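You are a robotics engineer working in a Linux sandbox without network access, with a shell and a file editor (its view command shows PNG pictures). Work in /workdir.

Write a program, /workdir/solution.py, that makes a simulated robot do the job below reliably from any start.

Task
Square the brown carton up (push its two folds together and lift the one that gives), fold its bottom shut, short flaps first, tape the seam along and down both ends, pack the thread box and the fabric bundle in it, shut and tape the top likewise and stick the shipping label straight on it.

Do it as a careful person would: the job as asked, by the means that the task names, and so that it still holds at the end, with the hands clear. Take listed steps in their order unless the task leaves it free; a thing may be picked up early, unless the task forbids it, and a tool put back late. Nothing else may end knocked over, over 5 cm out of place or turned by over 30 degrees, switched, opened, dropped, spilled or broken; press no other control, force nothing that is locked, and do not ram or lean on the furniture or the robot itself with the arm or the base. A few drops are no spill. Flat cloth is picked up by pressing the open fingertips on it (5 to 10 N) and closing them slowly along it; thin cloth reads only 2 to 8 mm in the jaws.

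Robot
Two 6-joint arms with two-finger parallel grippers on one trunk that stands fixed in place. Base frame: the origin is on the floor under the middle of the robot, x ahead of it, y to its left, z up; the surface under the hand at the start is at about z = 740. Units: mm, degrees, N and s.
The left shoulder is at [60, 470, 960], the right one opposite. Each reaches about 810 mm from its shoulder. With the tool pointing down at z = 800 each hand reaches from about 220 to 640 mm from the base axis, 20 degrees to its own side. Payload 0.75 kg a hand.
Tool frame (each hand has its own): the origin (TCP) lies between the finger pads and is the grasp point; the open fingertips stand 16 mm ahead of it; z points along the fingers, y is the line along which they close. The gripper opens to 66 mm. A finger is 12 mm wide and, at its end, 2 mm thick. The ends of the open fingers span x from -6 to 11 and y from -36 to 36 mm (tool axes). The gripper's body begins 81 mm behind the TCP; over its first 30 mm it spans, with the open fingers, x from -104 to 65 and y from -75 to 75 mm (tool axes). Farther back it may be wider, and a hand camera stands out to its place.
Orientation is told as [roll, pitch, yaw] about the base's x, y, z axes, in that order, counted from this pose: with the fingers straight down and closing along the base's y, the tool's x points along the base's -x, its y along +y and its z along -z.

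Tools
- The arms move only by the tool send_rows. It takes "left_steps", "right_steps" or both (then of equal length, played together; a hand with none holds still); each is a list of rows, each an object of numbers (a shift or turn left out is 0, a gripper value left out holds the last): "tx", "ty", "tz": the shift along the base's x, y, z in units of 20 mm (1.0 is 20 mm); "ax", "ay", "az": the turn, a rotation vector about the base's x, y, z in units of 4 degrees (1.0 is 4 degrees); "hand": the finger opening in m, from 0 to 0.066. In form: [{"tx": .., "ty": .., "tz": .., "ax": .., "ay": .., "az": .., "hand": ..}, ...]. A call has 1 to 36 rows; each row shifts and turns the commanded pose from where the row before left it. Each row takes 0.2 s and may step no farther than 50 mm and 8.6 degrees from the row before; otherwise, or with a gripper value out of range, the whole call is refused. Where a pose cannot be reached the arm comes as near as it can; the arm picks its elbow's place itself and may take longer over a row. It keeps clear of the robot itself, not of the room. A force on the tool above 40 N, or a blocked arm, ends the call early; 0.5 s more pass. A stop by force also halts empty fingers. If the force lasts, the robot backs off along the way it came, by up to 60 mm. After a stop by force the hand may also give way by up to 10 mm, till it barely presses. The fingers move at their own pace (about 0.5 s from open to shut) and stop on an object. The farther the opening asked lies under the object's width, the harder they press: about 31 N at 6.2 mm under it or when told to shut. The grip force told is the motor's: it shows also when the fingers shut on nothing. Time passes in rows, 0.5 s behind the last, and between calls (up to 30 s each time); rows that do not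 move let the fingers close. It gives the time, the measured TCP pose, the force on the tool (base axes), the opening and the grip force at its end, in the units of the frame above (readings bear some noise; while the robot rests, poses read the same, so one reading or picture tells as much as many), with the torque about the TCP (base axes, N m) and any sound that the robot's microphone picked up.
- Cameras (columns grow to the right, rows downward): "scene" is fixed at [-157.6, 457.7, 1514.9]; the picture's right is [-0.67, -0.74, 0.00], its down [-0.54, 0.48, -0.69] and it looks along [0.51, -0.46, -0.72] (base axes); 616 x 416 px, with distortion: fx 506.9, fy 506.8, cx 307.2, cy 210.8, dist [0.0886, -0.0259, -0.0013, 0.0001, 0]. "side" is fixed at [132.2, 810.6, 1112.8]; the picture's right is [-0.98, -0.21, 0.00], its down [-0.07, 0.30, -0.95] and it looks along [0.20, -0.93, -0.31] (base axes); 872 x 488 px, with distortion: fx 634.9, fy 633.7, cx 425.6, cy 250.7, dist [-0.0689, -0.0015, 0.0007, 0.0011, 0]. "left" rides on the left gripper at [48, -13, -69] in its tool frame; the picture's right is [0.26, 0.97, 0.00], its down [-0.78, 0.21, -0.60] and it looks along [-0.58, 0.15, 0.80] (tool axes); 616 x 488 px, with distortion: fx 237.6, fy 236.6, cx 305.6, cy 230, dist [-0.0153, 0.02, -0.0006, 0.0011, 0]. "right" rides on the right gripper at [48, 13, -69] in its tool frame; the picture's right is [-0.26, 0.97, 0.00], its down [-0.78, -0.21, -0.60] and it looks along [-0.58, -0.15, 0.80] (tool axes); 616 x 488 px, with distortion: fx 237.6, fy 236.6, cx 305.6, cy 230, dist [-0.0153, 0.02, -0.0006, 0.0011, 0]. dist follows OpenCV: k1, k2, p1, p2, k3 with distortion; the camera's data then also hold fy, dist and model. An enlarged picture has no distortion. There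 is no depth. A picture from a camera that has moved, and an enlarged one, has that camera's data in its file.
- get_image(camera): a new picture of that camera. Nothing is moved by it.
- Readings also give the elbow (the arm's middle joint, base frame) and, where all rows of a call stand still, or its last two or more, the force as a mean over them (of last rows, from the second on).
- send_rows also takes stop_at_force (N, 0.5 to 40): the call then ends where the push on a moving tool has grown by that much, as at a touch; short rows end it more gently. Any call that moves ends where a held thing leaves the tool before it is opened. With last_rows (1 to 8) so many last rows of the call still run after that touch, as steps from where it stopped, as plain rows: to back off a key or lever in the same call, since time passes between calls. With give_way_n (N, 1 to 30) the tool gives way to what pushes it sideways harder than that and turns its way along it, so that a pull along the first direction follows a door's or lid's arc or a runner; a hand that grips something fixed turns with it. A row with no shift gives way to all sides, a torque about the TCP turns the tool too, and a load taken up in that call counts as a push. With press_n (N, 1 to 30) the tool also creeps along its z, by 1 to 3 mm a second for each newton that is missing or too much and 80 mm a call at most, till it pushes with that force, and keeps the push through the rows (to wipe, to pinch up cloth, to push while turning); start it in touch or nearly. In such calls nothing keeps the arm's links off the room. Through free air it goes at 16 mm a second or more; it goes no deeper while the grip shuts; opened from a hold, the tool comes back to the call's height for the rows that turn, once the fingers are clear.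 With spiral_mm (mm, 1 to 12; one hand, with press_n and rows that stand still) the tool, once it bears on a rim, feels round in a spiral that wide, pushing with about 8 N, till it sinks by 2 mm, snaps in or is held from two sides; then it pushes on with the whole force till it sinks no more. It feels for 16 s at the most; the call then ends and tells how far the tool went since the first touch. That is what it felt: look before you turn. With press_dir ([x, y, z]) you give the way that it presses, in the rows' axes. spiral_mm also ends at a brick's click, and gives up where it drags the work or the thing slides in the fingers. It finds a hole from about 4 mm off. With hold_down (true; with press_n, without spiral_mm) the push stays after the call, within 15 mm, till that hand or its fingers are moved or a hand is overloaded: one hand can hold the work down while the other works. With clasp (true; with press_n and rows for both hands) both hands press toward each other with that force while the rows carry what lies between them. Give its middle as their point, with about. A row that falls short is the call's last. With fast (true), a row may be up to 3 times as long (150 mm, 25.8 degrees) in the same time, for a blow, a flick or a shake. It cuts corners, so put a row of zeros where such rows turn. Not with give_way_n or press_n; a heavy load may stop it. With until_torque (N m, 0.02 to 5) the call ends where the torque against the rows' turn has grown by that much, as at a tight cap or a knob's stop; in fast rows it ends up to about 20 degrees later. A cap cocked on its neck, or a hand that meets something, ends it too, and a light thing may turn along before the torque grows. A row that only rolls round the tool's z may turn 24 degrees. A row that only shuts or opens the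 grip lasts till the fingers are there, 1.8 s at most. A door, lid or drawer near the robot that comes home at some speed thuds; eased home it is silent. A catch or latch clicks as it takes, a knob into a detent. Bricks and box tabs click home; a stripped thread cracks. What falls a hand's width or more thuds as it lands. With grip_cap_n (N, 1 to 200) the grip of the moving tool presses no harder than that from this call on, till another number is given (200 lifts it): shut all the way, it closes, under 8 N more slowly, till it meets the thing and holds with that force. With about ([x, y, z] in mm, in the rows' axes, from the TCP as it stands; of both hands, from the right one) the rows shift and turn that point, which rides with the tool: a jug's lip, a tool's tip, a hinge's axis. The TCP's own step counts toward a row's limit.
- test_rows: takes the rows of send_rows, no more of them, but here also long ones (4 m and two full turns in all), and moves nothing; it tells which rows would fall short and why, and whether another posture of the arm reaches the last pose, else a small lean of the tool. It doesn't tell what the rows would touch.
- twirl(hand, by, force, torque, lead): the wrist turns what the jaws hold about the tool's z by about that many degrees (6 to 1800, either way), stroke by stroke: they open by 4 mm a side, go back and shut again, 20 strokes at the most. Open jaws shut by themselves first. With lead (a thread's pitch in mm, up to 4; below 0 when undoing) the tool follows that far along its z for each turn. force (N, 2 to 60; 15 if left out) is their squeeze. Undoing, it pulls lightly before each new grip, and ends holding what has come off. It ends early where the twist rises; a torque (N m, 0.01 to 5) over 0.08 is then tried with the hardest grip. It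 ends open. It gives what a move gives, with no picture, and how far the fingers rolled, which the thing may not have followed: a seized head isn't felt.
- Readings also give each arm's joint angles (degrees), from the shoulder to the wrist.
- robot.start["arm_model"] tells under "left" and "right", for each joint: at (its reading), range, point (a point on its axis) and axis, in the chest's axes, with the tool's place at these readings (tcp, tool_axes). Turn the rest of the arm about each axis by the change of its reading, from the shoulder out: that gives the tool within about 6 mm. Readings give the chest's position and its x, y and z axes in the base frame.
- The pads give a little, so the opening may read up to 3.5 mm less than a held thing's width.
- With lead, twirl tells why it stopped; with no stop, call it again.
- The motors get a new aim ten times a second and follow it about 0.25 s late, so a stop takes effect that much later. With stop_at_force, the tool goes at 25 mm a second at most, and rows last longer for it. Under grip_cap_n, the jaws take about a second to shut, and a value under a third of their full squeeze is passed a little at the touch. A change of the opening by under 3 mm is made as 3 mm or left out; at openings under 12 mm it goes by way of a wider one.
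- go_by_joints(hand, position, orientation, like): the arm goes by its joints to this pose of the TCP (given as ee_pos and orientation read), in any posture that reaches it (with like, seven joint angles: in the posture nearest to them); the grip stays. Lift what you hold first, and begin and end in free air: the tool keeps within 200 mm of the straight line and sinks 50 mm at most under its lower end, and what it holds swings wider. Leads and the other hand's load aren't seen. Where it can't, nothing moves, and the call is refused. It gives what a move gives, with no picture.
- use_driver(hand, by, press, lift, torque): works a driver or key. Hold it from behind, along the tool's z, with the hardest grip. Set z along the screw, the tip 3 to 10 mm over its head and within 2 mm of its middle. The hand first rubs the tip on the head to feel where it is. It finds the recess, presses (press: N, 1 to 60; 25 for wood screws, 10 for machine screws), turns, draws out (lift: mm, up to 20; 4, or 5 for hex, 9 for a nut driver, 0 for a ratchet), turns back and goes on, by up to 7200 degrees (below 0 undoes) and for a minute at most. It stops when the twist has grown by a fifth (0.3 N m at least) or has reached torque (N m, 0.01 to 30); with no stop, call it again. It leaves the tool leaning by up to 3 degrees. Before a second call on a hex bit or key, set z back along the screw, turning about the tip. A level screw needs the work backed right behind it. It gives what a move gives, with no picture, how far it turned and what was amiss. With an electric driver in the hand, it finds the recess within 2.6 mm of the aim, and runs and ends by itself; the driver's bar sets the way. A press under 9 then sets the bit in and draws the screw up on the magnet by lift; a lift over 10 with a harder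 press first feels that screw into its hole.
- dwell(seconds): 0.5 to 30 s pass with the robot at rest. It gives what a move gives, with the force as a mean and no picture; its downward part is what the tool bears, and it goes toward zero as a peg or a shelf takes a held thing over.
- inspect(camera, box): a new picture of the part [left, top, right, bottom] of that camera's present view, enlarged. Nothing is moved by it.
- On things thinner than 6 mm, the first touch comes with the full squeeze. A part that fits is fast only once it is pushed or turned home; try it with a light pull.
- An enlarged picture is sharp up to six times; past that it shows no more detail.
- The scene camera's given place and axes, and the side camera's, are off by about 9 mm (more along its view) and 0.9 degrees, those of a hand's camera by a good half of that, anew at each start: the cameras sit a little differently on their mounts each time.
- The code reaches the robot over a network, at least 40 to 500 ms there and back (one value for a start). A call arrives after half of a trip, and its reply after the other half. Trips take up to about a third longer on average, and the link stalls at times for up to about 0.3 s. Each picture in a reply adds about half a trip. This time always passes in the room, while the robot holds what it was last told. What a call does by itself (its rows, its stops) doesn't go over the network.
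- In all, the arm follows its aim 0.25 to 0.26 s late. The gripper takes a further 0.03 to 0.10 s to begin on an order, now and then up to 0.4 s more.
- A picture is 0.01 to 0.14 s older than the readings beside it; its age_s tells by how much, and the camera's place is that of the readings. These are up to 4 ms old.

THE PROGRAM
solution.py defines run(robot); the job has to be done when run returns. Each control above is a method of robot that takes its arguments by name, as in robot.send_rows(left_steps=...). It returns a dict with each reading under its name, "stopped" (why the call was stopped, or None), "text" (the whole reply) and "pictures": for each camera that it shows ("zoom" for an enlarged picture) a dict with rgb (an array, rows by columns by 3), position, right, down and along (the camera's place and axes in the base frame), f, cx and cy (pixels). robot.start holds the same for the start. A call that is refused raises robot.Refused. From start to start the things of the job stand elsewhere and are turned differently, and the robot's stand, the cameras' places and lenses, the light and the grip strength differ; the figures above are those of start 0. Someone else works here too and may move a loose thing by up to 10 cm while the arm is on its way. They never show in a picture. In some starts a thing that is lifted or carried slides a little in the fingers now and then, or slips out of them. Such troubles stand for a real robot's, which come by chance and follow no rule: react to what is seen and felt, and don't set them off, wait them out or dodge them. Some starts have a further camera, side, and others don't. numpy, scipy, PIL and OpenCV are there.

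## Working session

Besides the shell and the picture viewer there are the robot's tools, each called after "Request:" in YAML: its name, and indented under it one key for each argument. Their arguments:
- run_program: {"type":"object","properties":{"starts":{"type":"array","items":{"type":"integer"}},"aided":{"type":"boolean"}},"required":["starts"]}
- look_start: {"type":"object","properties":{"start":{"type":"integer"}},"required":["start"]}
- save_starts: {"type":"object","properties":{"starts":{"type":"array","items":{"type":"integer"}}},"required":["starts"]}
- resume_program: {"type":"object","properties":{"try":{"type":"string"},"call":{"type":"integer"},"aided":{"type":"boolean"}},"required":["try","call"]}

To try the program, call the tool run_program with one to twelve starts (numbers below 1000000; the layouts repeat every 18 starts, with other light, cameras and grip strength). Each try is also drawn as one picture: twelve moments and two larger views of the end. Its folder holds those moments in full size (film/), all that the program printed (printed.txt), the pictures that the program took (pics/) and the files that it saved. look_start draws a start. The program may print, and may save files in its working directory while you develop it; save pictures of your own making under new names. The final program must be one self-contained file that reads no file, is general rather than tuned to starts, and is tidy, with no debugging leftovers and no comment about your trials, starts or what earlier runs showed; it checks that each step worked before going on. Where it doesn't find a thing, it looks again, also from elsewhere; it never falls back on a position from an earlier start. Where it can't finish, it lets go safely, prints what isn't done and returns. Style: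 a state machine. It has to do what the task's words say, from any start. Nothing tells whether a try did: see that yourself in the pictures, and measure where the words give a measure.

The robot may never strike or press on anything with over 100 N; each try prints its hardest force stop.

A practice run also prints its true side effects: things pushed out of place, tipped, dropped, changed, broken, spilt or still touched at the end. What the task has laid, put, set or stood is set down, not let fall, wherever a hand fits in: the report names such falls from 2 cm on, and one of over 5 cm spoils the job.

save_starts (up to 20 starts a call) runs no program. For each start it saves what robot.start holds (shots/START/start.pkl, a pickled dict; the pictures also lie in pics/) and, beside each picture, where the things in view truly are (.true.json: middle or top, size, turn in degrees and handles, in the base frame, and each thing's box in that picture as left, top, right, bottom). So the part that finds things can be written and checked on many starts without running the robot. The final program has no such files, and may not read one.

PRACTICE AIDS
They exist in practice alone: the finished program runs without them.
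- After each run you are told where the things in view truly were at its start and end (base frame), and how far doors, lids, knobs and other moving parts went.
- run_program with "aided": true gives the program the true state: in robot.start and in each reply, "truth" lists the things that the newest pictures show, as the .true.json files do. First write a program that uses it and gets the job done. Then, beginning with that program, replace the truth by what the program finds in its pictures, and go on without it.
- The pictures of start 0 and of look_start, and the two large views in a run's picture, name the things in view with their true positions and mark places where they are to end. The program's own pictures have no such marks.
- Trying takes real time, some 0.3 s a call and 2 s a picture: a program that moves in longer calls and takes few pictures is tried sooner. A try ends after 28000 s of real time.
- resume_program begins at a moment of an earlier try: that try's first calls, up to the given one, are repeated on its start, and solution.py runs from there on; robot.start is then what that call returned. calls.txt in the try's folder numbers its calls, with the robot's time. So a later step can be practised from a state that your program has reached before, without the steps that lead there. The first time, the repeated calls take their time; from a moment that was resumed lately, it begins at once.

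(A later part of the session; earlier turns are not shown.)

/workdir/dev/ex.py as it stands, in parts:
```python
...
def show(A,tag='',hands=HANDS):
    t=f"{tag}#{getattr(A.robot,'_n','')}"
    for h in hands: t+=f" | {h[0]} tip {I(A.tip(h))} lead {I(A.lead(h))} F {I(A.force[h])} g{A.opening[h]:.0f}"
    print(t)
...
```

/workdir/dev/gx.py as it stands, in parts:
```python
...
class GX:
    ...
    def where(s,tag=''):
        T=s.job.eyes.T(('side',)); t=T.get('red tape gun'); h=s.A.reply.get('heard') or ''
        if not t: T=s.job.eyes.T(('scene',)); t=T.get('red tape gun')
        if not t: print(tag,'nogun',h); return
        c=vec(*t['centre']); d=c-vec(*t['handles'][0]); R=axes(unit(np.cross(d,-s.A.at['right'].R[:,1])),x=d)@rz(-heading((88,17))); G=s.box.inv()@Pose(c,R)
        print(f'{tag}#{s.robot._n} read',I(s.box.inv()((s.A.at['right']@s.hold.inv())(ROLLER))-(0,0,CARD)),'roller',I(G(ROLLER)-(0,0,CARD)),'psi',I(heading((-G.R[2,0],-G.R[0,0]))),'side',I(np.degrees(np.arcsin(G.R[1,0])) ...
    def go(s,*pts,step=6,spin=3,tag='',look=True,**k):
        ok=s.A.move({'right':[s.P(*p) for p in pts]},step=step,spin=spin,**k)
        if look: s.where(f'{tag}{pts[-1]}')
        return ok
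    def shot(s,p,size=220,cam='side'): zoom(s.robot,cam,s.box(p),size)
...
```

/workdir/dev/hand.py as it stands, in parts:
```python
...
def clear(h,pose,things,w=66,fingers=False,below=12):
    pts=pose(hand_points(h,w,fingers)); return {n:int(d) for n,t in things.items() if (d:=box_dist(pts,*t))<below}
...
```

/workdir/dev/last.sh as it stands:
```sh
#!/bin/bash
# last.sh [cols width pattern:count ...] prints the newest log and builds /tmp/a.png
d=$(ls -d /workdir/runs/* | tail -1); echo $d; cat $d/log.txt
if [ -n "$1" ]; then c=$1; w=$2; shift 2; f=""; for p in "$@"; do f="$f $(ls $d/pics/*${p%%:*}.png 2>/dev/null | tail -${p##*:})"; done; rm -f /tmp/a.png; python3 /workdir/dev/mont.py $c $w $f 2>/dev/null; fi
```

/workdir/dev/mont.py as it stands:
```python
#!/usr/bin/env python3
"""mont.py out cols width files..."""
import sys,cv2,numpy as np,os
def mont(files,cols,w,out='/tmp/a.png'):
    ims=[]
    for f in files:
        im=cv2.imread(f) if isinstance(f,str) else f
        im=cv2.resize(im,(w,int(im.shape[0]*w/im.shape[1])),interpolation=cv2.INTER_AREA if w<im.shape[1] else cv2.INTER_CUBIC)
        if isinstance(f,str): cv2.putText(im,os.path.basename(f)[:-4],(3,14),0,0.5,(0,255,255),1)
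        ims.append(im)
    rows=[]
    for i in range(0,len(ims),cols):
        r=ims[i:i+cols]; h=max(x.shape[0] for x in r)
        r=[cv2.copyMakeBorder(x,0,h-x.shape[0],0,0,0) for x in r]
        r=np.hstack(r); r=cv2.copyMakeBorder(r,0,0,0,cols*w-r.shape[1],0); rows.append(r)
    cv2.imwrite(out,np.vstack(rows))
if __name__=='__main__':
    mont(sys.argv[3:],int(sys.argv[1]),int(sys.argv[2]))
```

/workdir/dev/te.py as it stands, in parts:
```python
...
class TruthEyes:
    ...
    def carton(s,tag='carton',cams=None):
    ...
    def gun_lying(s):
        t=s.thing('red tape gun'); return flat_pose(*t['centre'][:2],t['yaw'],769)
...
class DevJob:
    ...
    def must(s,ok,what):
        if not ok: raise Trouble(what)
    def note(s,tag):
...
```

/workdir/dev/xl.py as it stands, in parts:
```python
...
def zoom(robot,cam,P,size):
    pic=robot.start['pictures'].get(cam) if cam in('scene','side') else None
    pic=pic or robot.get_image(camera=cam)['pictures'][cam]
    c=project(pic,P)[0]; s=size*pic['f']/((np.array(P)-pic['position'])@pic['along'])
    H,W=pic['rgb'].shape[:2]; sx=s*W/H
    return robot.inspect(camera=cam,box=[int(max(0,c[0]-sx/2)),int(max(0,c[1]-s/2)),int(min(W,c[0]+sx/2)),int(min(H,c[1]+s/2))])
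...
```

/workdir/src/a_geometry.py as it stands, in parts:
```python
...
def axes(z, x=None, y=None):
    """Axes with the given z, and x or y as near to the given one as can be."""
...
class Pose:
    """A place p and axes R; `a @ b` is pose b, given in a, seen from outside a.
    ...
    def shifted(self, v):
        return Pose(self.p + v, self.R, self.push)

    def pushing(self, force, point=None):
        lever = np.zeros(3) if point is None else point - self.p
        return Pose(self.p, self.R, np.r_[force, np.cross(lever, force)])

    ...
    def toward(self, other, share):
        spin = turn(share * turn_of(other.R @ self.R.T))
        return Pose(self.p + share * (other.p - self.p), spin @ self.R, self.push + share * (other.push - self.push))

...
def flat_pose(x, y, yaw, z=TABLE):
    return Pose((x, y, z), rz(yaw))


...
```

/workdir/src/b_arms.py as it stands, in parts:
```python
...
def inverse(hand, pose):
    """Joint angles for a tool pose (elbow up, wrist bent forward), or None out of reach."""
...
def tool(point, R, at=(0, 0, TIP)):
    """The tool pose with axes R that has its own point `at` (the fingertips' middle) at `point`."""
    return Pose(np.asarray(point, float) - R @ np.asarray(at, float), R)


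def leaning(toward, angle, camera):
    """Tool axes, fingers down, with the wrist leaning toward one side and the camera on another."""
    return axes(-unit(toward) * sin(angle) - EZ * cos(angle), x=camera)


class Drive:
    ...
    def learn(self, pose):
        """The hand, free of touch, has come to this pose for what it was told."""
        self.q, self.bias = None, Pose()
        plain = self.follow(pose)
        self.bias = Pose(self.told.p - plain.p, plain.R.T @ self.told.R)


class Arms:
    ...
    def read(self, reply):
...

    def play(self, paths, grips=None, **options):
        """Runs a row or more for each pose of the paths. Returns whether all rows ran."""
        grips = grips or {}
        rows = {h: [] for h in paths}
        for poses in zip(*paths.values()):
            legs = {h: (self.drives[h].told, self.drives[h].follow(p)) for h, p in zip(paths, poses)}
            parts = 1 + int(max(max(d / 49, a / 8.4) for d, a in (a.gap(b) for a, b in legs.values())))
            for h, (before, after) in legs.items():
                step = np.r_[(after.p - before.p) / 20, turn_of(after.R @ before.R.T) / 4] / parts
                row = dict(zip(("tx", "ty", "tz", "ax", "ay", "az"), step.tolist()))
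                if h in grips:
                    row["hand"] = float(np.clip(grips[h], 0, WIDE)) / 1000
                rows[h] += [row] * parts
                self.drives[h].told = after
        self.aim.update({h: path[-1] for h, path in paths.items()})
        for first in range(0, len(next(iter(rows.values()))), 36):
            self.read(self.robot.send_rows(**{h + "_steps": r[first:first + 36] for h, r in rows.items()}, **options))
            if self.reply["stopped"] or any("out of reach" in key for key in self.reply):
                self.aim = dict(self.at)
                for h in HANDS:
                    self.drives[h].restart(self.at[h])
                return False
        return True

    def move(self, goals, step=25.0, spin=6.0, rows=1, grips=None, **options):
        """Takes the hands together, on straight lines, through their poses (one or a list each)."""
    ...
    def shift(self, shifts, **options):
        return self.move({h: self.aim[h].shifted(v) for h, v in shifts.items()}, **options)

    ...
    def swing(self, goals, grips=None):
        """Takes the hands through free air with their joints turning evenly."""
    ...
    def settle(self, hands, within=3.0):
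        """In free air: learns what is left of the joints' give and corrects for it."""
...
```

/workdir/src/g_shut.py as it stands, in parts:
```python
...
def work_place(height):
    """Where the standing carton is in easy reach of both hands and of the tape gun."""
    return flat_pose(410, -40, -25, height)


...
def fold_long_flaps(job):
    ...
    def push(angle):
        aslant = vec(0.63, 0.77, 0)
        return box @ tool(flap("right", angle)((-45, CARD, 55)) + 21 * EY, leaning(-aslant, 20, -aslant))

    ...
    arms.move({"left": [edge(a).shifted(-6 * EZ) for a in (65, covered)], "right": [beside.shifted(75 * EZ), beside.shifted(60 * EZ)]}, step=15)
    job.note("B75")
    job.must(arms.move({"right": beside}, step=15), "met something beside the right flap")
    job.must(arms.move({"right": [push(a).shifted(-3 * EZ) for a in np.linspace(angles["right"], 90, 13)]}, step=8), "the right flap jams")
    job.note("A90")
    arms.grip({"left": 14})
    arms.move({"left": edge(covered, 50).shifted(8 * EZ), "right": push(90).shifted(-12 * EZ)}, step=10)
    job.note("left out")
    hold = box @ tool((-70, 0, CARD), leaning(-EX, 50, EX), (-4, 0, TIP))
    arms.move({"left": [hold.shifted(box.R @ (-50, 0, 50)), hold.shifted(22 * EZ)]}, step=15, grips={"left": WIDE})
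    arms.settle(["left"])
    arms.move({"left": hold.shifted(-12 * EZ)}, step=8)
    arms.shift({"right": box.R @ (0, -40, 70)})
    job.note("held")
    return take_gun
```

```bash
cd /workdir; cat > solution.py <<'E'
exec(open('/workdir/dev/gx.py').read())
def run(robot):
    g=GX(robot); A=arms=g.A; box=g.box
    d=A.drives['right']; d.weight,d.weight_at=4.,g.hold.inv()((20,0,0)); d.learn(A.at['right']); A.aim['right']=A.at['right']
    A.shift({'left':(0,0,-10)},step=5); show(A,'',['left'])
    g.go((150,-25,-8),(140,-18,-15),step=5); A.settle(['right']); g.where('settled')
    g.go((120.5,-18,-15),step=5)
    for f in(3,5,7,9):
        g.go((120.5,-18,-15,0,-f),step=5)
        if 'rip' in A.sounds: break
    g.job.eyes.carton(); g.go((120.5,-4,-15,0,-f-1),step=4); g.job.eyes.carton()
    g.go((121,-2,-15),(119,10,-15),(100,14,-15),step=5); g.go((98,12,-15,0,0,-9),step=5)
    g.go((0,12,-15,0,-3,-9),step=10)
    side = box @ tool((0, 56, CARD), leaning(EY, 50, EY))
    arms.shift({"left": box.R @ (-30, 20, 65)}, step=12)
    arms.swing({"left": Pose(box((-80, 130, 80)), arms.aim["left"].toward(side, 0.5).R)})
    arms.swing({"left": side.shifted(box.R @ (0, 25, 45))})
    arms.move({"left": side.shifted(20 * EZ)}); arms.settle(["left"]); arms.move({"left": side.pushing(-14 * EZ)}, step=8); show(A,'',['left'])
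    g.go((-90,12,-40,0,-2,-9),step=8); g.go((-106,12,-48,0,-2,-7),step=4)
    n=len(A.sounds)
    g.go((-118,8,-50,0,0,-5),step=3); g.go((-121,-6,-52,0,0,-2),step=3)
    for f in(3,5,7): g.go((-120.5,-8,-52,0,f,-1),step=5)
    g.go((-120.5,-28,-52,0,7,-2),step=5); g.go((-120.5,-50,-52,0,7,-2),step=5); g.shot((-110,0,-20),160); g.job.eyes.carton()
    for p in[(-120.5,-50,-40,0,5),(-123,-55,-40),(-126,-70,-40),(-130,-85,-40),(-150,-80,-15)]:
        if 'snap' in A.sounds[n:]: break
        g.go(p,step=5)
    g.shot((-110,0,-20),160)
    A.shift({'right':box.R@(-50,0,20)},step=10); A.shift({'right':box.R@(0,-120,100)},step=15); g.shot((0,0,-20),350); g.shot((0,0,-20),330,'scene')
E
```

```text
(no output)
```

Request:
resume_program:
  try: "045_start0"
  call: 146
  aided: true

```text
start 0: the program ran to its end; ended at 265 s after 63 calls; force stops 0; side effects: mo carton back bottom is still touched; mo gun is still touched; picture: runs/053_start0/film.png
truly, at the start (base frame, mm): brown carton middle [345.0, 10.0, 742.0], turned -90.0 degrees; thread box middle [261.0, 295.0, 762.0], turned -78.0 degrees; brown carton inside top [300.0, 10.0, 818.0], turned -90.0 degrees; fabric bundle middle [465.0, -490.0, 759.0], turned 2.0 degrees; shipping label middle [485.0, 275.0, 815.0], turned -90.0 degrees; label feeder middle [511.0, 275.0, 777.0], turned -90.0 degrees; brown carton back wall middle [345.0, -140.0, 751.0], turned to 178.0 degrees (shut 90.0, open 0.0); brown carton back bottom flap middle [256.0, -140.0, 751.0], turned to 0.0 degrees (shut 90.0, open 0.0); brown carton back top flap middle [434.0, -140.0, 751.0], turned to 0.0 degrees (shut 90.0, open 0.0); brown carton left top flap middle [430.0, 40.0, 748.0], turned to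 0.0 degrees (shut 90.0, open 0.0); brown carton front bottom flap middle [256.0, 10.0, 742.0], turned to 0.0 degrees (shut 90.0, open 0.0); brown carton left wall middle [345.0, 40.0, 748.0], turned to 2.0 degrees (shut 90.0, open 0.0); brown carton front top flap middle [434.0, 10.0, 742.0], turned to 0.0 degrees (shut 90.0, open 0.0); brown carton left bottom flap middle [260.0, 40.0, 748.0], turned to 0.0 degrees (shut 90.0, open 0.0); red tape gun middle [374.0, -366.0, 769.0], turned 10.0 degrees; leaflet middle [704.0, -65.0, 873.0], turned -90.0 degrees
truly, at the end (base frame, mm): brown carton middle [386.0, -103.0, 866.0], turned -24.0 degrees; thread box middle [261.0, 295.0, 762.0], turned -78.0 degrees; brown carton inside top [417.0, -33.0, 911.0], turned -24.0 degrees; fabric bundle middle [465.0, -490.0, 759.0], turned 2.0 degrees; shipping label middle [485.0, 275.0, 815.0], turned -90.0 degrees; brown carton back bottom flap middle [438.0, -1.0, 917.0], turned to 90.3 degrees (shut 90.0, open 0.0); brown carton back wall middle [454.0, 34.0, 866.0], turned to 92.6 degrees (shut 90.0, open 0.0); red tape gun middle [178.0, -59.0, 1129.0], turned -27.0 degrees; brown carton right bottom flap middle [483.0, -61.0, 913.0], turned to 90.0 degrees (shut 90.0, open 0.0); brown carton left bottom flap middle [356.0, -8.0, 913.0], turned to 90.0 degrees (shut 90.0, open 0.0); brown carton front bottom flap middle [401.0, -68.0, 917.0], turned to 90.2 degrees (shut 90.0, open 0.0); brown carton right wall middle [517.0, -78.0, 866.0], turned to 87.4 degrees (shut 90.0, open 0.0); brown carton left wall middle [322.0, 9.0, 866.0], turned to 87.4 degrees (shut 90.0, open 0.0); brown carton back top flap middle [453.0, 33.0, 778.0], turned to 2.3 degrees (shut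 90.0, open 0.0); brown carton right top flap middle [517.0, -78.0, 781.0], turned to 0.0 degrees (shut 90.0, open 0.0); brown carton left top flap middle [322.0, 9.0, 781.0], turned to 0.0 degrees (shut 90.0, open 0.0)
truly, parts that move: brown carton back wall turns from 90 (shut) to 0 (open) degrees: 178 at the start, 92.6 to 178 on the way, 92.6 at the end; brown carton back bottom flap turns from 90 (shut) to 0 (open) degrees: 0 at the start, 0 to 90.3 on the way, 90.3 at the end; brown carton back top flap turns from 90 (shut) to 0 (open) degrees: 0 at the start, 0 to 2.7 on the way, 2.3 at the end; brown carton left top flap turns from 90 (shut) to 0 (open) degrees: 0 at the start, 0 to 0 on the way, 0 at the end; brown carton front bottom flap turns from 90 (shut) to 0 (open) degrees: 0 at the start, 0 to 90.3 on the way, 90.2 at the end; brown carton left wall turns from 90 (shut) to 0 (open) degrees: 2 at the start, 2 to 87.4 on the way, 87.4 at the end; brown carton front top flap turns from 90 (shut) to 0 (open) degrees: 0 at the start, 0 to 1.9 on the way, 1.9 at the end; brown carton left bottom flap turns from 90 (shut) to 0 (open) degrees: 0 at the start, 0 to 90 on the way, 90 at the end
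```

```bash
cd /workdir; dev/last.sh 2 600 zoom:4
```

```text
/workdir/runs/053_start0
aim restored 1.3
   T carton 420 -36 916 yaw -25 tilt 0 far=90 left=89 near=90 right=90 wall 87
#3 | l tip 356 -14 919 lead -3 2 -18 F 0 0 14 g66
(140, -18, -15)#5 read 142 1 -20 roller 138 0 -20 psi -14 side 0 F 14 23 4 
settled#6 read 142 1 -20 roller 138 0 -20 psi -14 side 0 F 14 23 4 
(120.5, -18, -15)#8 read 125 1 -20 roller 123 -1 -21 psi -15 side -1 F 12 22 3 
(120.5, -18, -15, 0, -3)#10 read 121 0 -21 roller 119 -2 -21 psi -14 side -1 F 13 21 2 
(120.5, -18, -15, 0, -5)#12 read 118 -1 -21 roller 121 -2 -22 psi -15 side -1 F 8 6 -6 
  !! 13 ['heardrip']
(120.5, -18, -15, 0, -7)#14 read 112 0 -22 roller 118 1 -22 psi -16 side 0 F 9 8 -6 rip
   T carton 420 -34 918 yaw -24 tilt 0 far=90 left=90 near=90 right=90 wall 87
  !! 17 ['heardrip']
(120.5, -4, -15, 0, -8)#18 read 105 0 -7 roller 113 0 -7 psi -15 side 0 F -4 -19 -15 rip
   T carton 415 -32 920 yaw -24 tilt 2 far=90 left=90 near=90 right=90 wall 87
(100, 14, -15)#22 read 104 2 12 roller 103 0 10 psi -15 side 0 F 9 20 1 
  !! 23 ['heardrip']
(98, 12, -15, 0, 0, -9)#24 read 101 -3 12 roller 101 -5 10 psi -15 side -1 F 4 6 3 rip
  !! 25 ['heardrip, rip']
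(0, 12, -15, 0, -3, -9)#26 read -10 -2 11 roller -9 -4 11 psi -14 side -1 F 4 16 12 rip, rip
#31 | l tip 443 14 924 lead 0 1 -4 F 10 -6 24 g66
  !! 32 ['heardrip, rip, rip']
(-90, 12, -40, 0, -2, -9)#33 read -96 -2 5 roller -87 -3 9 psi -41 side -1 F 6 -13 -1 rip, rip, rip
  !! 34 ['heardrip']
(-106, 12, -48, 0, -2, -7)#35 read -114 -2 3 roller -105 -2 9 psi -49 side 0 F 4 -7 0 rip
(-118, 8, -50, 0, 0, -5)#37 read -124 -5 -7 roller -124 -7 -7 psi -47 side -2 F 9 -16 -8 
(-121, -6, -52, 0, 0, -2)#39 read -124 -3 -11 roller -123 -6 -11 psi -50 side -1 F -1 3 1 
(-120.5, -8, -52, 0, 3, -1)#41 read -120 -3 -11 roller -123 -6 -14 psi -49 side -2 F -4 4 1 
(-120.5, -8, -52, 0, 5, -1)#43 read -118 -4 -12 roller -124 -7 -16 psi -49 side -2 F -4 0 -2 
(-120.5, -8, -52, 0, 7, -1)#45 read -112 -5 -10 roller -123 -6 -20 psi -47 side -2 F -1 -7 -5 
  !! 46 ['heardrip']
(-120.5, -28, -52, 0, 7, -2)#47 read -111 -5 -27 roller -123 -9 -38 psi -47 side -2 F -7 3 2 rip
(-120.5, -50, -52, 0, 7, -2)#49 read -110 -6 -48 roller -122 -7 -60 psi -47 side -2 F -6 3 2 
   T carton 420 -34 916 yaw -24 tilt 0 far=90 left=90 near=90 right=90 wall 87
  !! 54 ['heardsnap']
(-120.5, -50, -40, 0, 5)#55 read -110 -4 -51 roller -125 -6 -60 psi -35 side -2 F -9 11 -7 snap
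```

View /tmp/a.png

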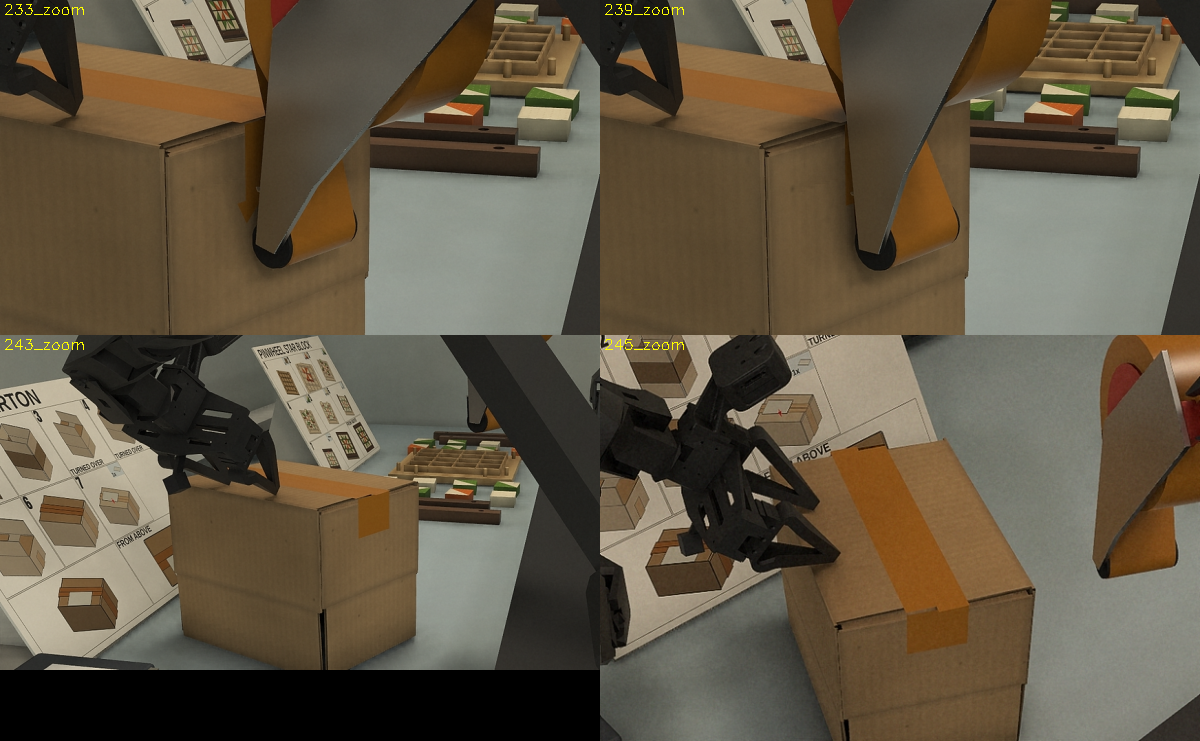

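```bash
cd /workdir
cat > src/h_tape.py <<'E'
# ---------------------------------------------------------------- taping

def gun_hold(pitch, tcp=(-48, -17, -6)):
    """The tool in the gun's frame: on the handle, with the camera toward the nose."""
    return Pose(tcp, ry(-pitch) @ DOWN @ rz(180))


HANGING = gun_hold(48, (-54, -18, -13))  # once the gun has tipped in the fingers until its handle meets the hand


def rollable(hand, pose, limit=171.0):
    """The pose, rolled just enough about the fingers for the wrist to reach it."""
    roll = inverse(hand, pose)[5]
    return pose @ Pose(R=rz(-SIDE[hand] * (np.clip(roll, -limit, limit) - roll)))


def rolling(box, x, z, tilt, y=0.0, push=(0, 0)):
    """The hand's pose with the roller's middle x along the seam and z over the top, pushing along and up."""
    roller = box @ Pose((x, y, z + CARD), ry(tilt) @ NOSE_DOWN)
    return (roller @ Pose(-ROLLER) @ HANGING).pushing(box.R @ (push[0], 0, push[1]), roller.p)


def gun_aloft(job):
    """Two poses high over the gun's place: as it was picked up, and turned for the seam."""
    high = rollable("right", job.gun_home @ gun_hold(5)).shifted(230 * EZ)
    return high, Pose(high.p + 40 * EZ, axes(-EZ, y=rolling(work_place(0), 0, 0, 0).R[:, 1]))


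def take_gun(job):
    """Picks the tape gun up; in a light grip it tips, nose down, until its handle rests against the hand."""
    arms = job.arms
    lying = job.eyes.gun_lying()
    job.gun_home = job.gun_home or lying
    grip = rollable("right", lying @ gun_hold(5))
    arms.shift({"right": (0, -60, 40)})
    arms.swing({"right": grip.shifted(170 * EZ)}, grips={"right": 56})
    arms.move({"right": grip.shifted(50 * EZ)})
    arms.settle(["right"])
    job.must(arms.move({"right": grip}, step=9), "met something at the tape gun")
    arms.grip({"right": 0}, rows=7, grip_cap_n=12)
    job.note("gripped")
    job.must(arms.opening["right"] > 15, "missed the tape gun")
    arms.carry("right", 4.0, HANGING.inv()((20, 0, 0)))
    arms.shift({"right": 230 * EZ}, step=14)
    arms.grip({"right": 0}, grip_cap_n=200)
    job.note("up")
    return tape_seam


def tape_seam(job):
    """Rolls one strip up the far end, along the seam and down the near end, and cuts it off."""
    arms = job.arms
    box, _ = job.eyes.carton()
    end = HALF[0] + CARD + ROLLER_RADIUS
    flat = ROLLER_RADIUS
    holding = arms.aim["left"]

    def roll(*stations, step=5, counter=None):
        goals = {"right": [rolling(box, x, z, tilt, push=push) for x, z, tilt, *push in stations]}
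        if counter is not None:
            goals["left"] = [holding.pushing(holding.push[:3] + box.R @ (counter, 0, 0))] * len(stations)
        job.must(arms.move(goals, step=step, spin=3), "the tape gun was stopped on the carton")

    arms.swing({"right": gun_aloft(job)[1]})
    arms.swing({"right": rolling(box, end + 20, -10, -15, -150)})
    job.must(arms.move({"right": rolling(box, end + 20, -18, -15)}, step=15), "met something behind the carton")
    arms.settle(["right"])
    job.note("ready")
    arms.sounds.clear()
    for force in (5, 7, 9, 11):
        roll((end, -18, -15, -force, 0), counter=0.6 * force)
        if "rip" in arms.sounds:
            break
    job.note("on far")
    job.must("rip" in arms.sounds, "the tape did not stick to the far end")
    roll((end, -5, -15, -force - 0.5, 0), step=4)
    job.note("far top")
    roll((end, -2, -15, 0, 0), (end - 1, 10, -15, 0, 0), (100, 15, -15, 0, 0), (98, flat, -15, 0, -9), counter=0)
    roll((10, flat, -15, -2, -9), step=10)
    job.note("mid")

    side = box @ tool((0, 56, CARD), leaning(EY, 50, EY))
    arms.move({"left": Pose(holding.p + box.R @ (-30, 20, 50), holding.R)}, step=12)
    arms.swing({"left": Pose(box((-80, 130, 80)), holding.toward(side, 0.5).R)})
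    arms.swing({"left": side.shifted(box.R @ (0, 25, 45))})
    arms.move({"left": side.shifted(20 * EZ)})
    arms.settle(["left"])
    job.must(arms.move({"left": side.pushing(-14 * EZ)}, step=8), "could not hold the carton")
    job.note("side")

    roll((-90, flat, -40, -2, -9), step=8)
    roll((-106, flat, -48, -2, -7), (2 - end, 8, -50, 0, -5), (-end, -6, -52, 0, -2), (-end, -8, -53, 7.5, -1), step=3)
    job.note("edge")
    roll((-end, -58, -53, 7.5, -2))
    job.note("wall")
    arms.sounds.clear()
    for station in ((-end, -58, -40, 5, 0), (-end - 3, -62, -30, 0, 0), (-end - 25, -75, -10, 0, 0)):
        if "snap" not in arms.sounds:
            roll(station)
    job.note("cut")
    job.must("snap" in arms.sounds, "the tape is not cut")
    arms.move({"right": [rolling(box, -end - 35, -55, -35), rolling(box, -end - 25, 40, -25, -60)]}, step=15)
    arms.move({"right": rolling(box, -60, 50, -10, -190), "left": side.shifted(box.R @ (0, 50, 70))})
    return return_gun


def return_gun(job):
    """Sets the gun's nose down where it lay and lowers its handle round that point."""
    arms = job.arms
    high, turned = gun_aloft(job)
    nose = job.gun_home((ROLLER[0] + ROLLER_RADIUS, 0, 0)) * (1, 1, 0) + (TABLE + 3) * EZ
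    level = rollable("right", job.gun_home @ gun_hold(20, HANGING.p + (0, 0, 4)))

    def lowered(dip):
        return Pose(level.turned(job.gun_home.R @ (0, dip, 0), nose).p, level.R)

    arms.swing({"right": turned})
    arms.swing({"right": high})
    arms.move({"right": lowered(28).shifted(25 * EZ)})
    arms.settle(["right"])
    job.note("over")
    arms.move({"right": lowered(28)}, step=8, grips={"right": 0}, grip_cap_n=12)
    arms.carry("right", 1.5)
    job.must(arms.move({"right": [lowered(a) for a in range(24, -1, -4)]}, step=10), "could not lay the tape gun down")
    job.note("down")
    arms.carry("right", 0)
    arms.grip({"right": 50}, grip_cap_n=200)
    arms.shift({"right": -70 * level.R[:, 2] + 60 * EZ}, step=20)
    job.note("laid")
    return turn_over if job.end == "bottom" else take_label
E
python3 - <<'E'
import re
p='/workdir/src/b_arms.py'; s=open(p).read()
s=s.replace('''    def play(self, paths''','''    def carry(self, hand, weight, at=(0, 0, 0)):
        """From now on the hand bears this weight at this point of its own."""
        self.drives[hand].weight, self.drives[hand].weight_at = weight, np.asarray(at, float)

    def play(self, paths''')
open(p,'w').write(s)
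p='/workdir/src/g_shut.py'; s=open(p).read()
s=s.replace("tool((-70, 0, CARD), leaning(-EX, 50, EX)","tool((-55, 0, CARD), leaning(-EX, 50, EX)").replace('hold.shifted(-12 * EZ)}, step=8)','hold.pushing(-17 * EZ)}, step=8)')
open(p,'w').write(s)
E
grep -n "" runs/042_start0/log.txt | tail -22; sed -n 100,130p runs/042_start0/calls.txt | cut -c1-150
```

```text
11:== fold_short_flaps # 16
12:   T carton 418 -44 916 yaw -28 tilt 0 far=-1 left=-1 near=0 right=-36 wall 80
13:above#20 | l tip 340 99 1008 lead 0 -1 -1 F -5 9 -3 g0 | r tip 514 -155 1008 lead -1 1 0 F -16 -9 -6 g0
14:   T  418 -44 916 yaw -28 tilt 0 far=-1 left=-1 near=0 right=-36 wall 80
15:deep#24 | l tip 366 -11 876 lead -3 1 -7 F 11 -17 1 g0 | r tip 487 -40 877 lead 1 -5 -6 F -11 -7 3 g0
16:   T  412 -42 916 yaw -28 tilt 0 far=133 left=-2 near=128 right=-36 wall 87
17:== fold_long_flaps # 29
18:   T carton 412 -42 916 yaw -28 tilt 0 far=77 left=-2 near=74 right=-36 wall 87
19:above#33 | l tip 339 84 966 lead 1 -1 0 F -1 -1 5 g66 | r tip 419 -31 958 lead 0 0 -1 F 0 -1 4 g66
20:   T  412 -42 916 yaw -28 tilt 0 far=77 left=-2 near=74 right=-36 wall 87
21:down#36 | l tip 385 59 967 lead 0 1 -1 F -5 7 2 g2 | r tip 419 -27 898 lead 0 -3 -6 F 2 2 6 g66
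22:   T  412 -41 916 yaw -28 tilt 0 far=106 left=-0 near=106 right=-36 wall 88
23:B55#38 | l tip 365 22 946 lead 0 0 -5 F -2 9 6 g2 | r tip 419 -28 897 lead 0 -3 -5 F 0 1 6 g66
24:   T  412 -41 916 yaw -28 tilt 0 far=107 left=54 near=107 right=-36 wall 87
25:B75#43 | l tip 361 15 932 lead 0 1 -7 F -2 10 8 g3 | r tip 404 -158 1021 lead -2 -1 -2 F 3 3 6 g66
26:   T  412 -42 917 yaw -28 tilt 0 far=89 left=72 near=88 right=-36 wall 88
27:A90#46 | l tip 370 23 931 lead -8 -6 -6 F 0 11 7 g2 | r tip 460 -64 943 lead -7 2 -26 F 1 -4 22 g66
28:   T  422 -32 916 yaw -25 tilt 0 far=89 left=73 near=89 right=60 wall 87
29:left out#49 | l tip 318 39 939 lead 0 0 0 F 2 -11 -7 g13 | r tip 460 -60 933 lead -7 -2 -25 F 5 2 19 g65
30:   T  424 -28 916 yaw -25 tilt 0 far=90 left=80 near=89 right=71 wall 87
31:held#53 | l tip 354 -13 920 lead -2 1 -9 F -1 -1 9 g66 | r tip 433 -96 980 lead 1 -2 -2 F 11 13 2 g66
32:   T  420 -36 916 yaw -25 tilt 0 far=90 left=89 near=90 right=90 wall 87
100 139.7 s send_rows
101 141.1 s send_rows
102 141.2 s get_image
103 141.3 s get_image
104 144.8 s send_rows
105 146.4 s send_rows
106 146.4 s get_image
107 149.1 s send_rows
108 150.9 s send_rows
109 151.0 s get_image
110 154.1 s send_rows
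111 154.1 s get_image
112 154.3 s get_image
113 154.4 s inspect
114 156.3 s send_rows
115 158.7 s send_rows
116 158.8 s get_image
117 160.2 s send_rows
118 166.2 s send_rows
119 166.3 s get_image
120 168.0 s send_rows
121 169.8 s send_rows
122 169.9 s get_image
123 174.1 s send_rows
124 175.7 s send_rows
125 177.1 s send_rows
126 177.2 s get_image
127 177.4 s get_image
128 177.5 s inspect
```

```bash
cd /workdir; cat > solution.py <<'E'
exec(open('/workdir/dev/ex.py').read())
def run(robot):
    go(robot,'fold_long_flaps','turn_over',look=('held','ready','on far','far top','mid','edge','wall','cut','over','down','laid'),shots=('far top','cut','over','down'),gun_home=None)
    zoom(robot,'scene',(400,-170,800),560)
E
```

```text
(no output)
```

Request:
resume_program:
  try: "042_start0"
  call: 101
  aided: true

```text
start 0: the program ran to its end; ended at 265 s after 83 calls; force stops 0; side effects: mo gun is still touched; picture: runs/054_start0/film.png
truly, at the start (base frame, mm): brown carton middle [345.0, 10.0, 742.0], turned -90.0 degrees; thread box middle [261.0, 295.0, 762.0], turned -78.0 degrees; brown carton inside top [300.0, 10.0, 818.0], turned -90.0 degrees; fabric bundle middle [465.0, -490.0, 759.0], turned 2.0 degrees; shipping label middle [485.0, 275.0, 815.0], turned -90.0 degrees; label feeder middle [511.0, 275.0, 777.0], turned -90.0 degrees; brown carton back wall middle [345.0, -140.0, 751.0], turned to 178.0 degrees (shut 90.0, open 0.0); brown carton back bottom flap middle [256.0, -140.0, 751.0], turned to 0.0 degrees (shut 90.0, open 0.0); brown carton back top flap middle [434.0, -140.0, 751.0], turned to 0.0 degrees (shut 90.0, open 0.0); brown carton left top flap middle [430.0, 40.0, 748.0], turned to 0.0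 degrees (shut 90.0, open 0.0); brown carton front bottom flap middle [256.0, 10.0, 742.0], turned to 0.0 degrees (shut 90.0, open 0.0); brown carton left wall middle [345.0, 40.0, 748.0], turned to 2.0 degrees (shut 90.0, open 0.0); brown carton front top flap middle [434.0, 10.0, 742.0], turned to 0.0 degrees (shut 90.0, open 0.0); brown carton left bottom flap middle [260.0, 40.0, 748.0], turned to 0.0 degrees (shut 90.0, open 0.0); red tape gun middle [374.0, -366.0, 769.0], turned 10.0 degrees; leaflet middle [704.0, -65.0, 873.0], turned -90.0 degrees
truly, at the end (base frame, mm): brown carton middle [383.0, -104.0, 866.0], turned -25.0 degrees; thread box middle [261.0, 295.0, 762.0], turned -78.0 degrees; brown carton inside top [416.0, -35.0, 911.0], turned -25.0 degrees; fabric bundle middle [465.0, -490.0, 759.0], turned 2.0 degrees; shipping label middle [485.0, 275.0, 815.0], turned -90.0 degrees; red tape gun middle [379.0, -367.0, 777.0], turned 10.0 degrees; brown carton back bottom flap middle [439.0, -3.0, 917.0], turned to 90.3 degrees (shut 90.0, open 0.0); brown carton back wall middle [455.0, 32.0, 866.0], turned to 92.5 degrees (shut 90.0, open 0.0); brown carton right bottom flap middle [482.0, -64.0, 913.0], turned to 90.0 degrees (shut 90.0, open 0.0); brown carton left bottom flap middle [357.0, -8.0, 913.0], turned to 90.0 degrees (shut 90.0, open 0.0); long border strip middle [365.0, -570.0, 750.0], turned -1.0 degrees; brown carton front bottom flap middle [400.0, -70.0, 917.0], turned to 90.1 degrees (shut 90.0, open 0.0); brown carton right wall middle [516.0, -82.0, 866.0], turned to 87.5 degrees (shut 90.0, open 0.0); brown carton left wall middle [323.0, 10.0, 866.0], turned to 87.5 degrees (shut 90.0, open 0.0); brown carton back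 top flap middle [455.0, 31.0, 778.0], turned to 2.0 degrees (shut 90.0, open 0.0); short border strip middle [365.0, -630.0, 750.0], turned -1.0 degrees
truly, parts that move: brown carton back wall turns from 90 (shut) to 0 (open) degrees: 178 at the start, 92.4 to 178 on the way, 92.5 at the end; brown carton back bottom flap turns from 90 (shut) to 0 (open) degrees: 0 at the start, -8.9 to 90.3 on the way, 90.3 at the end; brown carton back top flap turns from 90 (shut) to 0 (open) degrees: 0 at the start, -0.1 to 10.6 on the way, 2 at the end; brown carton left top flap turns from 90 (shut) to 0 (open) degrees: 0 at the start, 0 to 0 on the way, 0 at the end; brown carton front bottom flap turns from 90 (shut) to 0 (open) degrees: 0 at the start, -76.7 to 90.3 on the way, 90.1 at the end; brown carton left wall turns from 90 (shut) to 0 (open) degrees: 2 at the start, 2 to 87.6 on the way, 87.5 at the end; brown carton front top flap turns from 90 (shut) to 0 (open) degrees: 0 at the start, -5.3 to 2.5 on the way, 2.5 at the end; brown carton left bottom flap turns from 90 (shut) to 0 (open) degrees: 0 at the start, -0.9 to 128.1 on the way, 90 at the end
```

```bash
cd /workdir; dev/last.sh 3 480 zoom:5
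```

```text
/workdir/runs/054_start0
aim restored 0.3
== fold_long_flaps # 0
   T carton 412 -42 916 yaw -28 tilt 0 far=77 left=-2 near=74 right=-36 wall 87
above#4 | l tip 339 84 966 lead 1 -1 -1 F 0 -1 6 g66 | r tip 419 -31 958 lead 0 0 -2 F 1 1 4 g66
down#6 | l tip 385 59 967 lead 0 1 -1 F -5 5 2 g2 | r tip 419 -27 898 lead 0 -3 -6 F 3 3 6 g66
   T  412 -41 916 yaw -28 tilt 0 far=106 left=-0 near=106 right=-36 wall 88
B55#10 | l tip 365 23 946 lead 0 0 -5 F 0 9 6 g2 | r tip 418 -28 897 lead 0 -3 -5 F 0 1 6 g66
B75#12 | l tip 361 15 931 lead 0 0 -6 F -2 10 7 g2 | r tip 404 -157 1021 lead -1 -1 -2 F 2 3 7 g66
A90#14 | l tip 370 22 930 lead -8 -6 -5 F 0 9 7 g2 | r tip 459 -65 943 lead -6 3 -26 F -3 -8 21 g66
left out#16 | l tip 318 40 939 lead -1 -1 -1 F 2 -10 -8 g13 | r tip 460 -60 933 lead -6 -2 -25 F 5 4 21 g65
held#19 | l tip 366 -16 919 lead 0 -2 4 F 0 -4 20 g66 | r tip 434 -96 980 lead 0 -2 -2 F 11 13 1 g66
   T  420 -35 916 yaw -25 tilt 0 far=90 left=90 near=90 right=90 wall 87
== take_gun # 20
   (layout value for red tape gun)
gripped#29 | l tip 366 -16 919 lead 0 -2 4 F 1 -1 19 g66 | r tip 331 -391 747 lead 0 0 0 F 0 0 2 g22
up#31 | l tip 366 -16 919 lead 0 -2 4 F 0 0 18 g66 | r tip 331 -389 975 lead 0 -2 2 F 1 0 -12 g22
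== tape_seam # 31
   T carton 420 -35 916 yaw -25 tilt 0 far=90 left=90 near=90 right=90 wall 87
ready#36 | l tip 366 -16 919 lead -1 -2 4 F 0 0 19 g66 | r tip 542 -66 1089 lead 0 -1 -1 F -18 -13 -14 g22
   T  420 -35 916 yaw -25 tilt 0 far=90 left=90 near=90 right=90 wall 87
     gun  roller 546 -94 903 x 23 -11 -97 z -43 -90 0 tilt 90 tcp in gun -54 -18 -12 alpha 48 twist 0
       roller in H 139 1 -17
  !! 39 ['heardrip']
on far#39 | l tip 369 -14 919 lead -3 -4 4 F -2 4 17 g66 | r tip 523 -54 1086 lead 1 -4 2 F 23 12 4 g22
   T  420 -35 916 yaw -25 tilt 0 far=90 left=90 near=90 right=90 wall 87
     gun  roller 529 -85 900 x 24 -12 -96 z -43 -90 1 tilt 89 tcp in gun -54 -18 -12 alpha 47 twist -1
       roller in H 120 2 -20
far top#42 | l tip 369 -15 919 lead -4 -3 4 F -2 3 18 g66 | r tip 520 -54 1098 lead 4 -4 2 F -11 -16 -13 g22
   T  420 -35 916 yaw -25 tilt 0 far=90 left=90 near=90 right=90 wall 87
     gun  roller 528 -85 912 x 25 -12 -96 z -42 -91 1 tilt 89 tcp in gun -55 -18 -12 alpha 48 twist -2
       roller in H 119 1 -8
  !! 47 ['heardrip']
  !! 48 ['heardrip, rip']
mid#48 | l tip 367 -16 919 lead -1 -2 4 F -1 2 18 g66 | r tip 421 -8 1117 lead 3 -3 0 F 12 13 11 g22
   T  419 -36 916 yaw -25 tilt 0 far=90 left=90 near=90 right=90 wall 87
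     gun  roller 424 -37 930 x 22 -11 -97 z -43 -90 1 tilt 89 tcp in gun -55 -19 -13 alpha 48 twist 0
       roller in H 4 1 10
side#55 | l tip 444 14 924 lead 0 1 -4 F -4 4 19 g66 | r tip 420 -9 1117 lead 4 -2 0 F 6 7 6 g22
  !! 56 ['heardrip, rip, rip']
  !! 57 ['heardrip']
edge#57 | l tip 443 14 924 lead 1 2 -4 F -2 2 20 g66 | r tip 214 89 1051 lead -7 4 -3 F -4 4 0 g23
   T  420 -35 916 yaw -25 tilt 0 far=90 left=90 near=90 right=90 wall 88
     gun  roller 306 11 904 x 65 -36 -67 z -47 -88 1 tilt 90 tcp in gun -57 -21 -12 alpha 46 twist 5
       roller in H -122 -8 -16
  !! 60 ['heardrip']
wall#60 | l tip 443 14 924 lead 1 2 -4 F -2 1 21 g66 | r tip 216 89 1000 lead -9 4 -1 F -4 6 2 g23
   T  420 -35 916 yaw -25 tilt 0 far=90 left=90 near=90 right=90 wall 88
     gun  roller 308 13 852 x 65 -35 -68 z -46 -89 1 tilt 90 tcp in gun -56 -21 -13 alpha 47 twist 6
       roller in H -121 -5 -68
  !! 63 ['heardsnap']
cut#63 | l tip 443 14 924 lead 1 2 -4 F -1 0 21 g66 | r tip 243 76 1026 lead -5 2 -2 F -3 14 -5 g23
   T  420 -35 916 yaw -25 tilt 0 far=90 left=90 near=90 right=90 wall 88
     gun  roller 303 13 857 x 50 -28 -82 z -45 -89 3 tilt 89 tcp in gun -56 -22 -13 alpha 46 twist 6
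       roller in H -127 -8 -63
== return_gun # 69
over#73 | l tip 468 63 994 lead -2 -2 -4 F 6 -4 -3 g66 | r tip 361 -386 865 lead 0 0 0 F 0 1 2 g22
   T  419 -36 916 yaw -25 tilt 0 far=90 left=90 near=90 right=90 wall 88
     gun  roller 537 -391 786 x 85 14 -50 z 49 8 87 tilt 30 tcp in gun -60 -17 -8 alpha 50 twist 1
       roller in H 259 -270 -134
  !! 79 ["right hand orow 12 (row 12: the arm can't take that pose from this posture; short by 5.0 mm "]
TROUBLE could not lay the tape gun down#79 | l tip 468 63 995 lead 0 0 0 F 6 -4 -2 g66 | r tip 330 -391 762 lead 0 0 0 F 2 1 -2 g22
```

View /tmp/a.png

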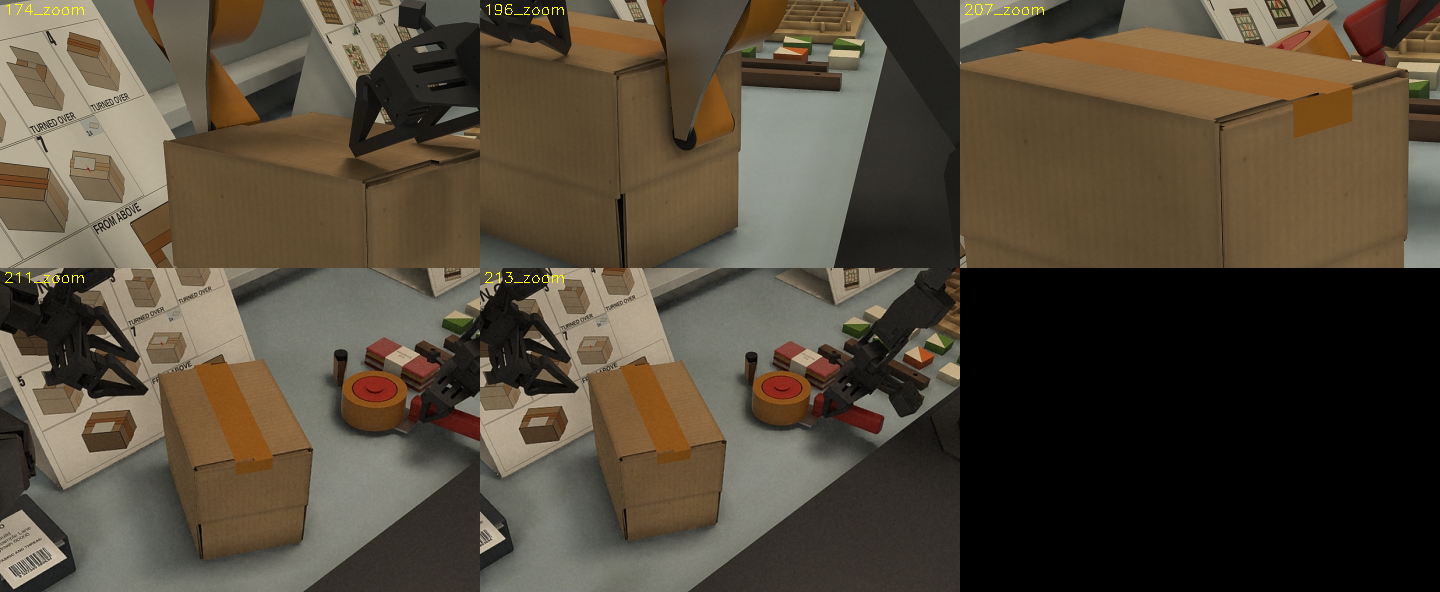

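```bash
cd /workdir; python3 - <<'E'
p='/workdir/src/h_tape.py'; s=open(p).read()
s=s.replace("gun_hold(20, HANGING.p + (0, 0, 4))","gun_hold(5, (-56, -18, -8))").replace("lowered(28)","lowered(43)").replace("range(24, -1, -4)","range(40, -1, -4)")
s=s.replace("roll((end, -5, -15, -force - 0.5, 0), step=4)","roll((end, -18, -15, -force - 2, 0), (end, -5, -15, -force - 2, 0), step=4, counter=0.6 * force + 1)")
s=s.replace('''    job.must(arms.move({"left": side.pushing(-14 * EZ)}, step=8), "could not hold the carton")''','''    holding = side.pushing(-17 * EZ)
    job.must(arms.move({"left": holding}, step=8), "could not hold the carton")''')
s=s.replace('''(-end, -6, -52, 0, -2), (-end, -8, -53, 7.5, -1), step=3)
    job.note("edge")
    roll((-end, -58, -53, 7.5, -2))
''','''(-end, -6, -53, 0, -2), step=3)
    roll((-end, -6, -55, 10.5, -1), counter=-5)
    job.note("edge")
    for depth in (20, 34, 48):
        roll((-end, -depth, -55, 10.5, -2))
        job.note("wall")
''').replace('''    job.note("wall")
    arms.sounds.clear()''','''    arms.sounds.clear()''').replace("((-end, -58, -40, 5, 0), (-end - 3, -62, -30, 0, 0), (-end - 25, -75, -10, 0, 0))","((-end, -48, -40, 7, 0), (-end - 3, -62, -30, 0, 0), (-end - 25, -75, -10, 0, 0))")
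open(p,'w').write(s)
E
cat > solution.py <<'E'
exec(open('/workdir/dev/ex.py').read())
def run(robot):
    j=go(robot,'tape_seam','turn_over',look=('far top','edge','wall','cut','down','laid'),shots=('cut','down'),gun_home=flat_pose(374,-366,10,769))
    zoom(robot,'scene',(400,-170,800),560)
    A=j.arms; box=flat_pose(420,-35,-25,916.5)
    A.swing({'right':box@tool((190,-60,40),axes((-.35,.45,-1),x=(.8,-.6,0)))}); robot.get_image(camera='right')
E
grep -n "" runs/054_start0/calls.txt | sed -n 128,136p
```

```text
128:128 186.2 s send_rows
129:129 188.0 s send_rows
130:130 191.8 s send_rows
131:131 195.9 s send_rows
132:132 197.3 s send_rows
133:133 197.3 s get_image
134:134 197.5 s get_image
135:135 201.6 s send_rows
136:136 203.6 s send_rows
```

Request:
resume_program:
  try: "054_start0"
  call: 132
  aided: true

```text
start 0: the program ran to its end; ended at 276 s after 53 calls; force stops 0; side effects: none; picture: runs/055_start0/film.png
truly, at the start (base frame, mm): brown carton middle [345.0, 10.0, 742.0], turned -90.0 degrees; thread box middle [261.0, 295.0, 762.0], turned -78.0 degrees; brown carton inside top [300.0, 10.0, 818.0], turned -90.0 degrees; fabric bundle middle [465.0, -490.0, 759.0], turned 2.0 degrees; shipping label middle [485.0, 275.0, 815.0], turned -90.0 degrees; label feeder middle [511.0, 275.0, 777.0], turned -90.0 degrees; brown carton back wall middle [345.0, -140.0, 751.0], turned to 178.0 degrees (shut 90.0, open 0.0); brown carton back bottom flap middle [256.0, -140.0, 751.0], turned to 0.0 degrees (shut 90.0, open 0.0); brown carton back top flap middle [434.0, -140.0, 751.0], turned to 0.0 degrees (shut 90.0, open 0.0); brown carton left top flap middle [430.0, 40.0, 748.0], turned to 0.0 degrees (shut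 90.0, open 0.0); brown carton front bottom flap middle [256.0, 10.0, 742.0], turned to 0.0 degrees (shut 90.0, open 0.0); brown carton left wall middle [345.0, 40.0, 748.0], turned to 2.0 degrees (shut 90.0, open 0.0); brown carton front top flap middle [434.0, 10.0, 742.0], turned to 0.0 degrees (shut 90.0, open 0.0); brown carton left bottom flap middle [260.0, 40.0, 748.0], turned to 0.0 degrees (shut 90.0, open 0.0); red tape gun middle [374.0, -366.0, 769.0], turned 10.0 degrees; leaflet middle [704.0, -65.0, 873.0], turned -90.0 degrees
truly, at the end (base frame, mm): brown carton middle [384.0, -104.0, 866.0], turned -25.0 degrees; thread box middle [261.0, 295.0, 762.0], turned -78.0 degrees; brown carton inside top [416.0, -35.0, 911.0], turned -25.0 degrees; fabric bundle middle [465.0, -490.0, 759.0], turned 2.0 degrees; shipping label middle [485.0, 275.0, 815.0], turned -90.0 degrees; brown carton back bottom flap middle [438.0, -3.0, 917.0], turned to 90.3 degrees (shut 90.0, open 0.0); brown carton back wall middle [455.0, 32.0, 866.0], turned to 92.6 degrees (shut 90.0, open 0.0); brown carton right wall middle [516.0, -81.0, 866.0], turned to 87.4 degrees (shut 90.0, open 0.0); brown carton right bottom flap middle [482.0, -64.0, 913.0], turned to 90.0 degrees (shut 90.0, open 0.0); brown carton left bottom flap middle [356.0, -8.0, 913.0], turned to 90.0 degrees (shut 90.0, open 0.0); brown carton front bottom flap middle [400.0, -70.0, 917.0], turned to 90.3 degrees (shut 90.0, open 0.0); brown carton left wall middle [322.0, 9.0, 866.0], turned to 87.4 degrees (shut 90.0, open 0.0); brown carton right top flap middle [516.0, -82.0, 782.0], turned to 0.0 degrees (shut 90.0, open 0.0); leaflet middle [704.0, -65.0, 873.0], turned -90.0 degrees; brown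 carton back top flap middle [454.0, 31.0, 778.0], turned to 2.0 degrees (shut 90.0, open 0.0); brown carton front top flap middle [384.0, -104.0, 778.0], turned to 0.9 degrees (shut 90.0, open 0.0)
truly, parts that move: brown carton back wall turns from 90 (shut) to 0 (open) degrees: 178 at the start, 92.5 to 178 on the way, 92.6 at the end; brown carton back bottom flap turns from 90 (shut) to 0 (open) degrees: 0 at the start, -1.5 to 90.3 on the way, 90.3 at the end; brown carton back top flap turns from 90 (shut) to 0 (open) degrees: 0 at the start, 0 to 10.6 on the way, 2 at the end; brown carton left top flap turns from 90 (shut) to 0 (open) degrees: 0 at the start, 0 to 0 on the way, 0 at the end; brown carton front bottom flap turns from 90 (shut) to 0 (open) degrees: 0 at the start, -36.3 to 90.3 on the way, 90.3 at the end; brown carton left wall turns from 90 (shut) to 0 (open) degrees: 2 at the start, 2 to 87.5 on the way, 87.4 at the end; brown carton front top flap turns from 90 (shut) to 0 (open) degrees: 0 at the start, -5.3 to 2.8 on the way, 0.9 at the end; brown carton left bottom flap turns from 90 (shut) to 0 (open) degrees: 0 at the start, 0 to 106.8 on the way, 90 at the end
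```

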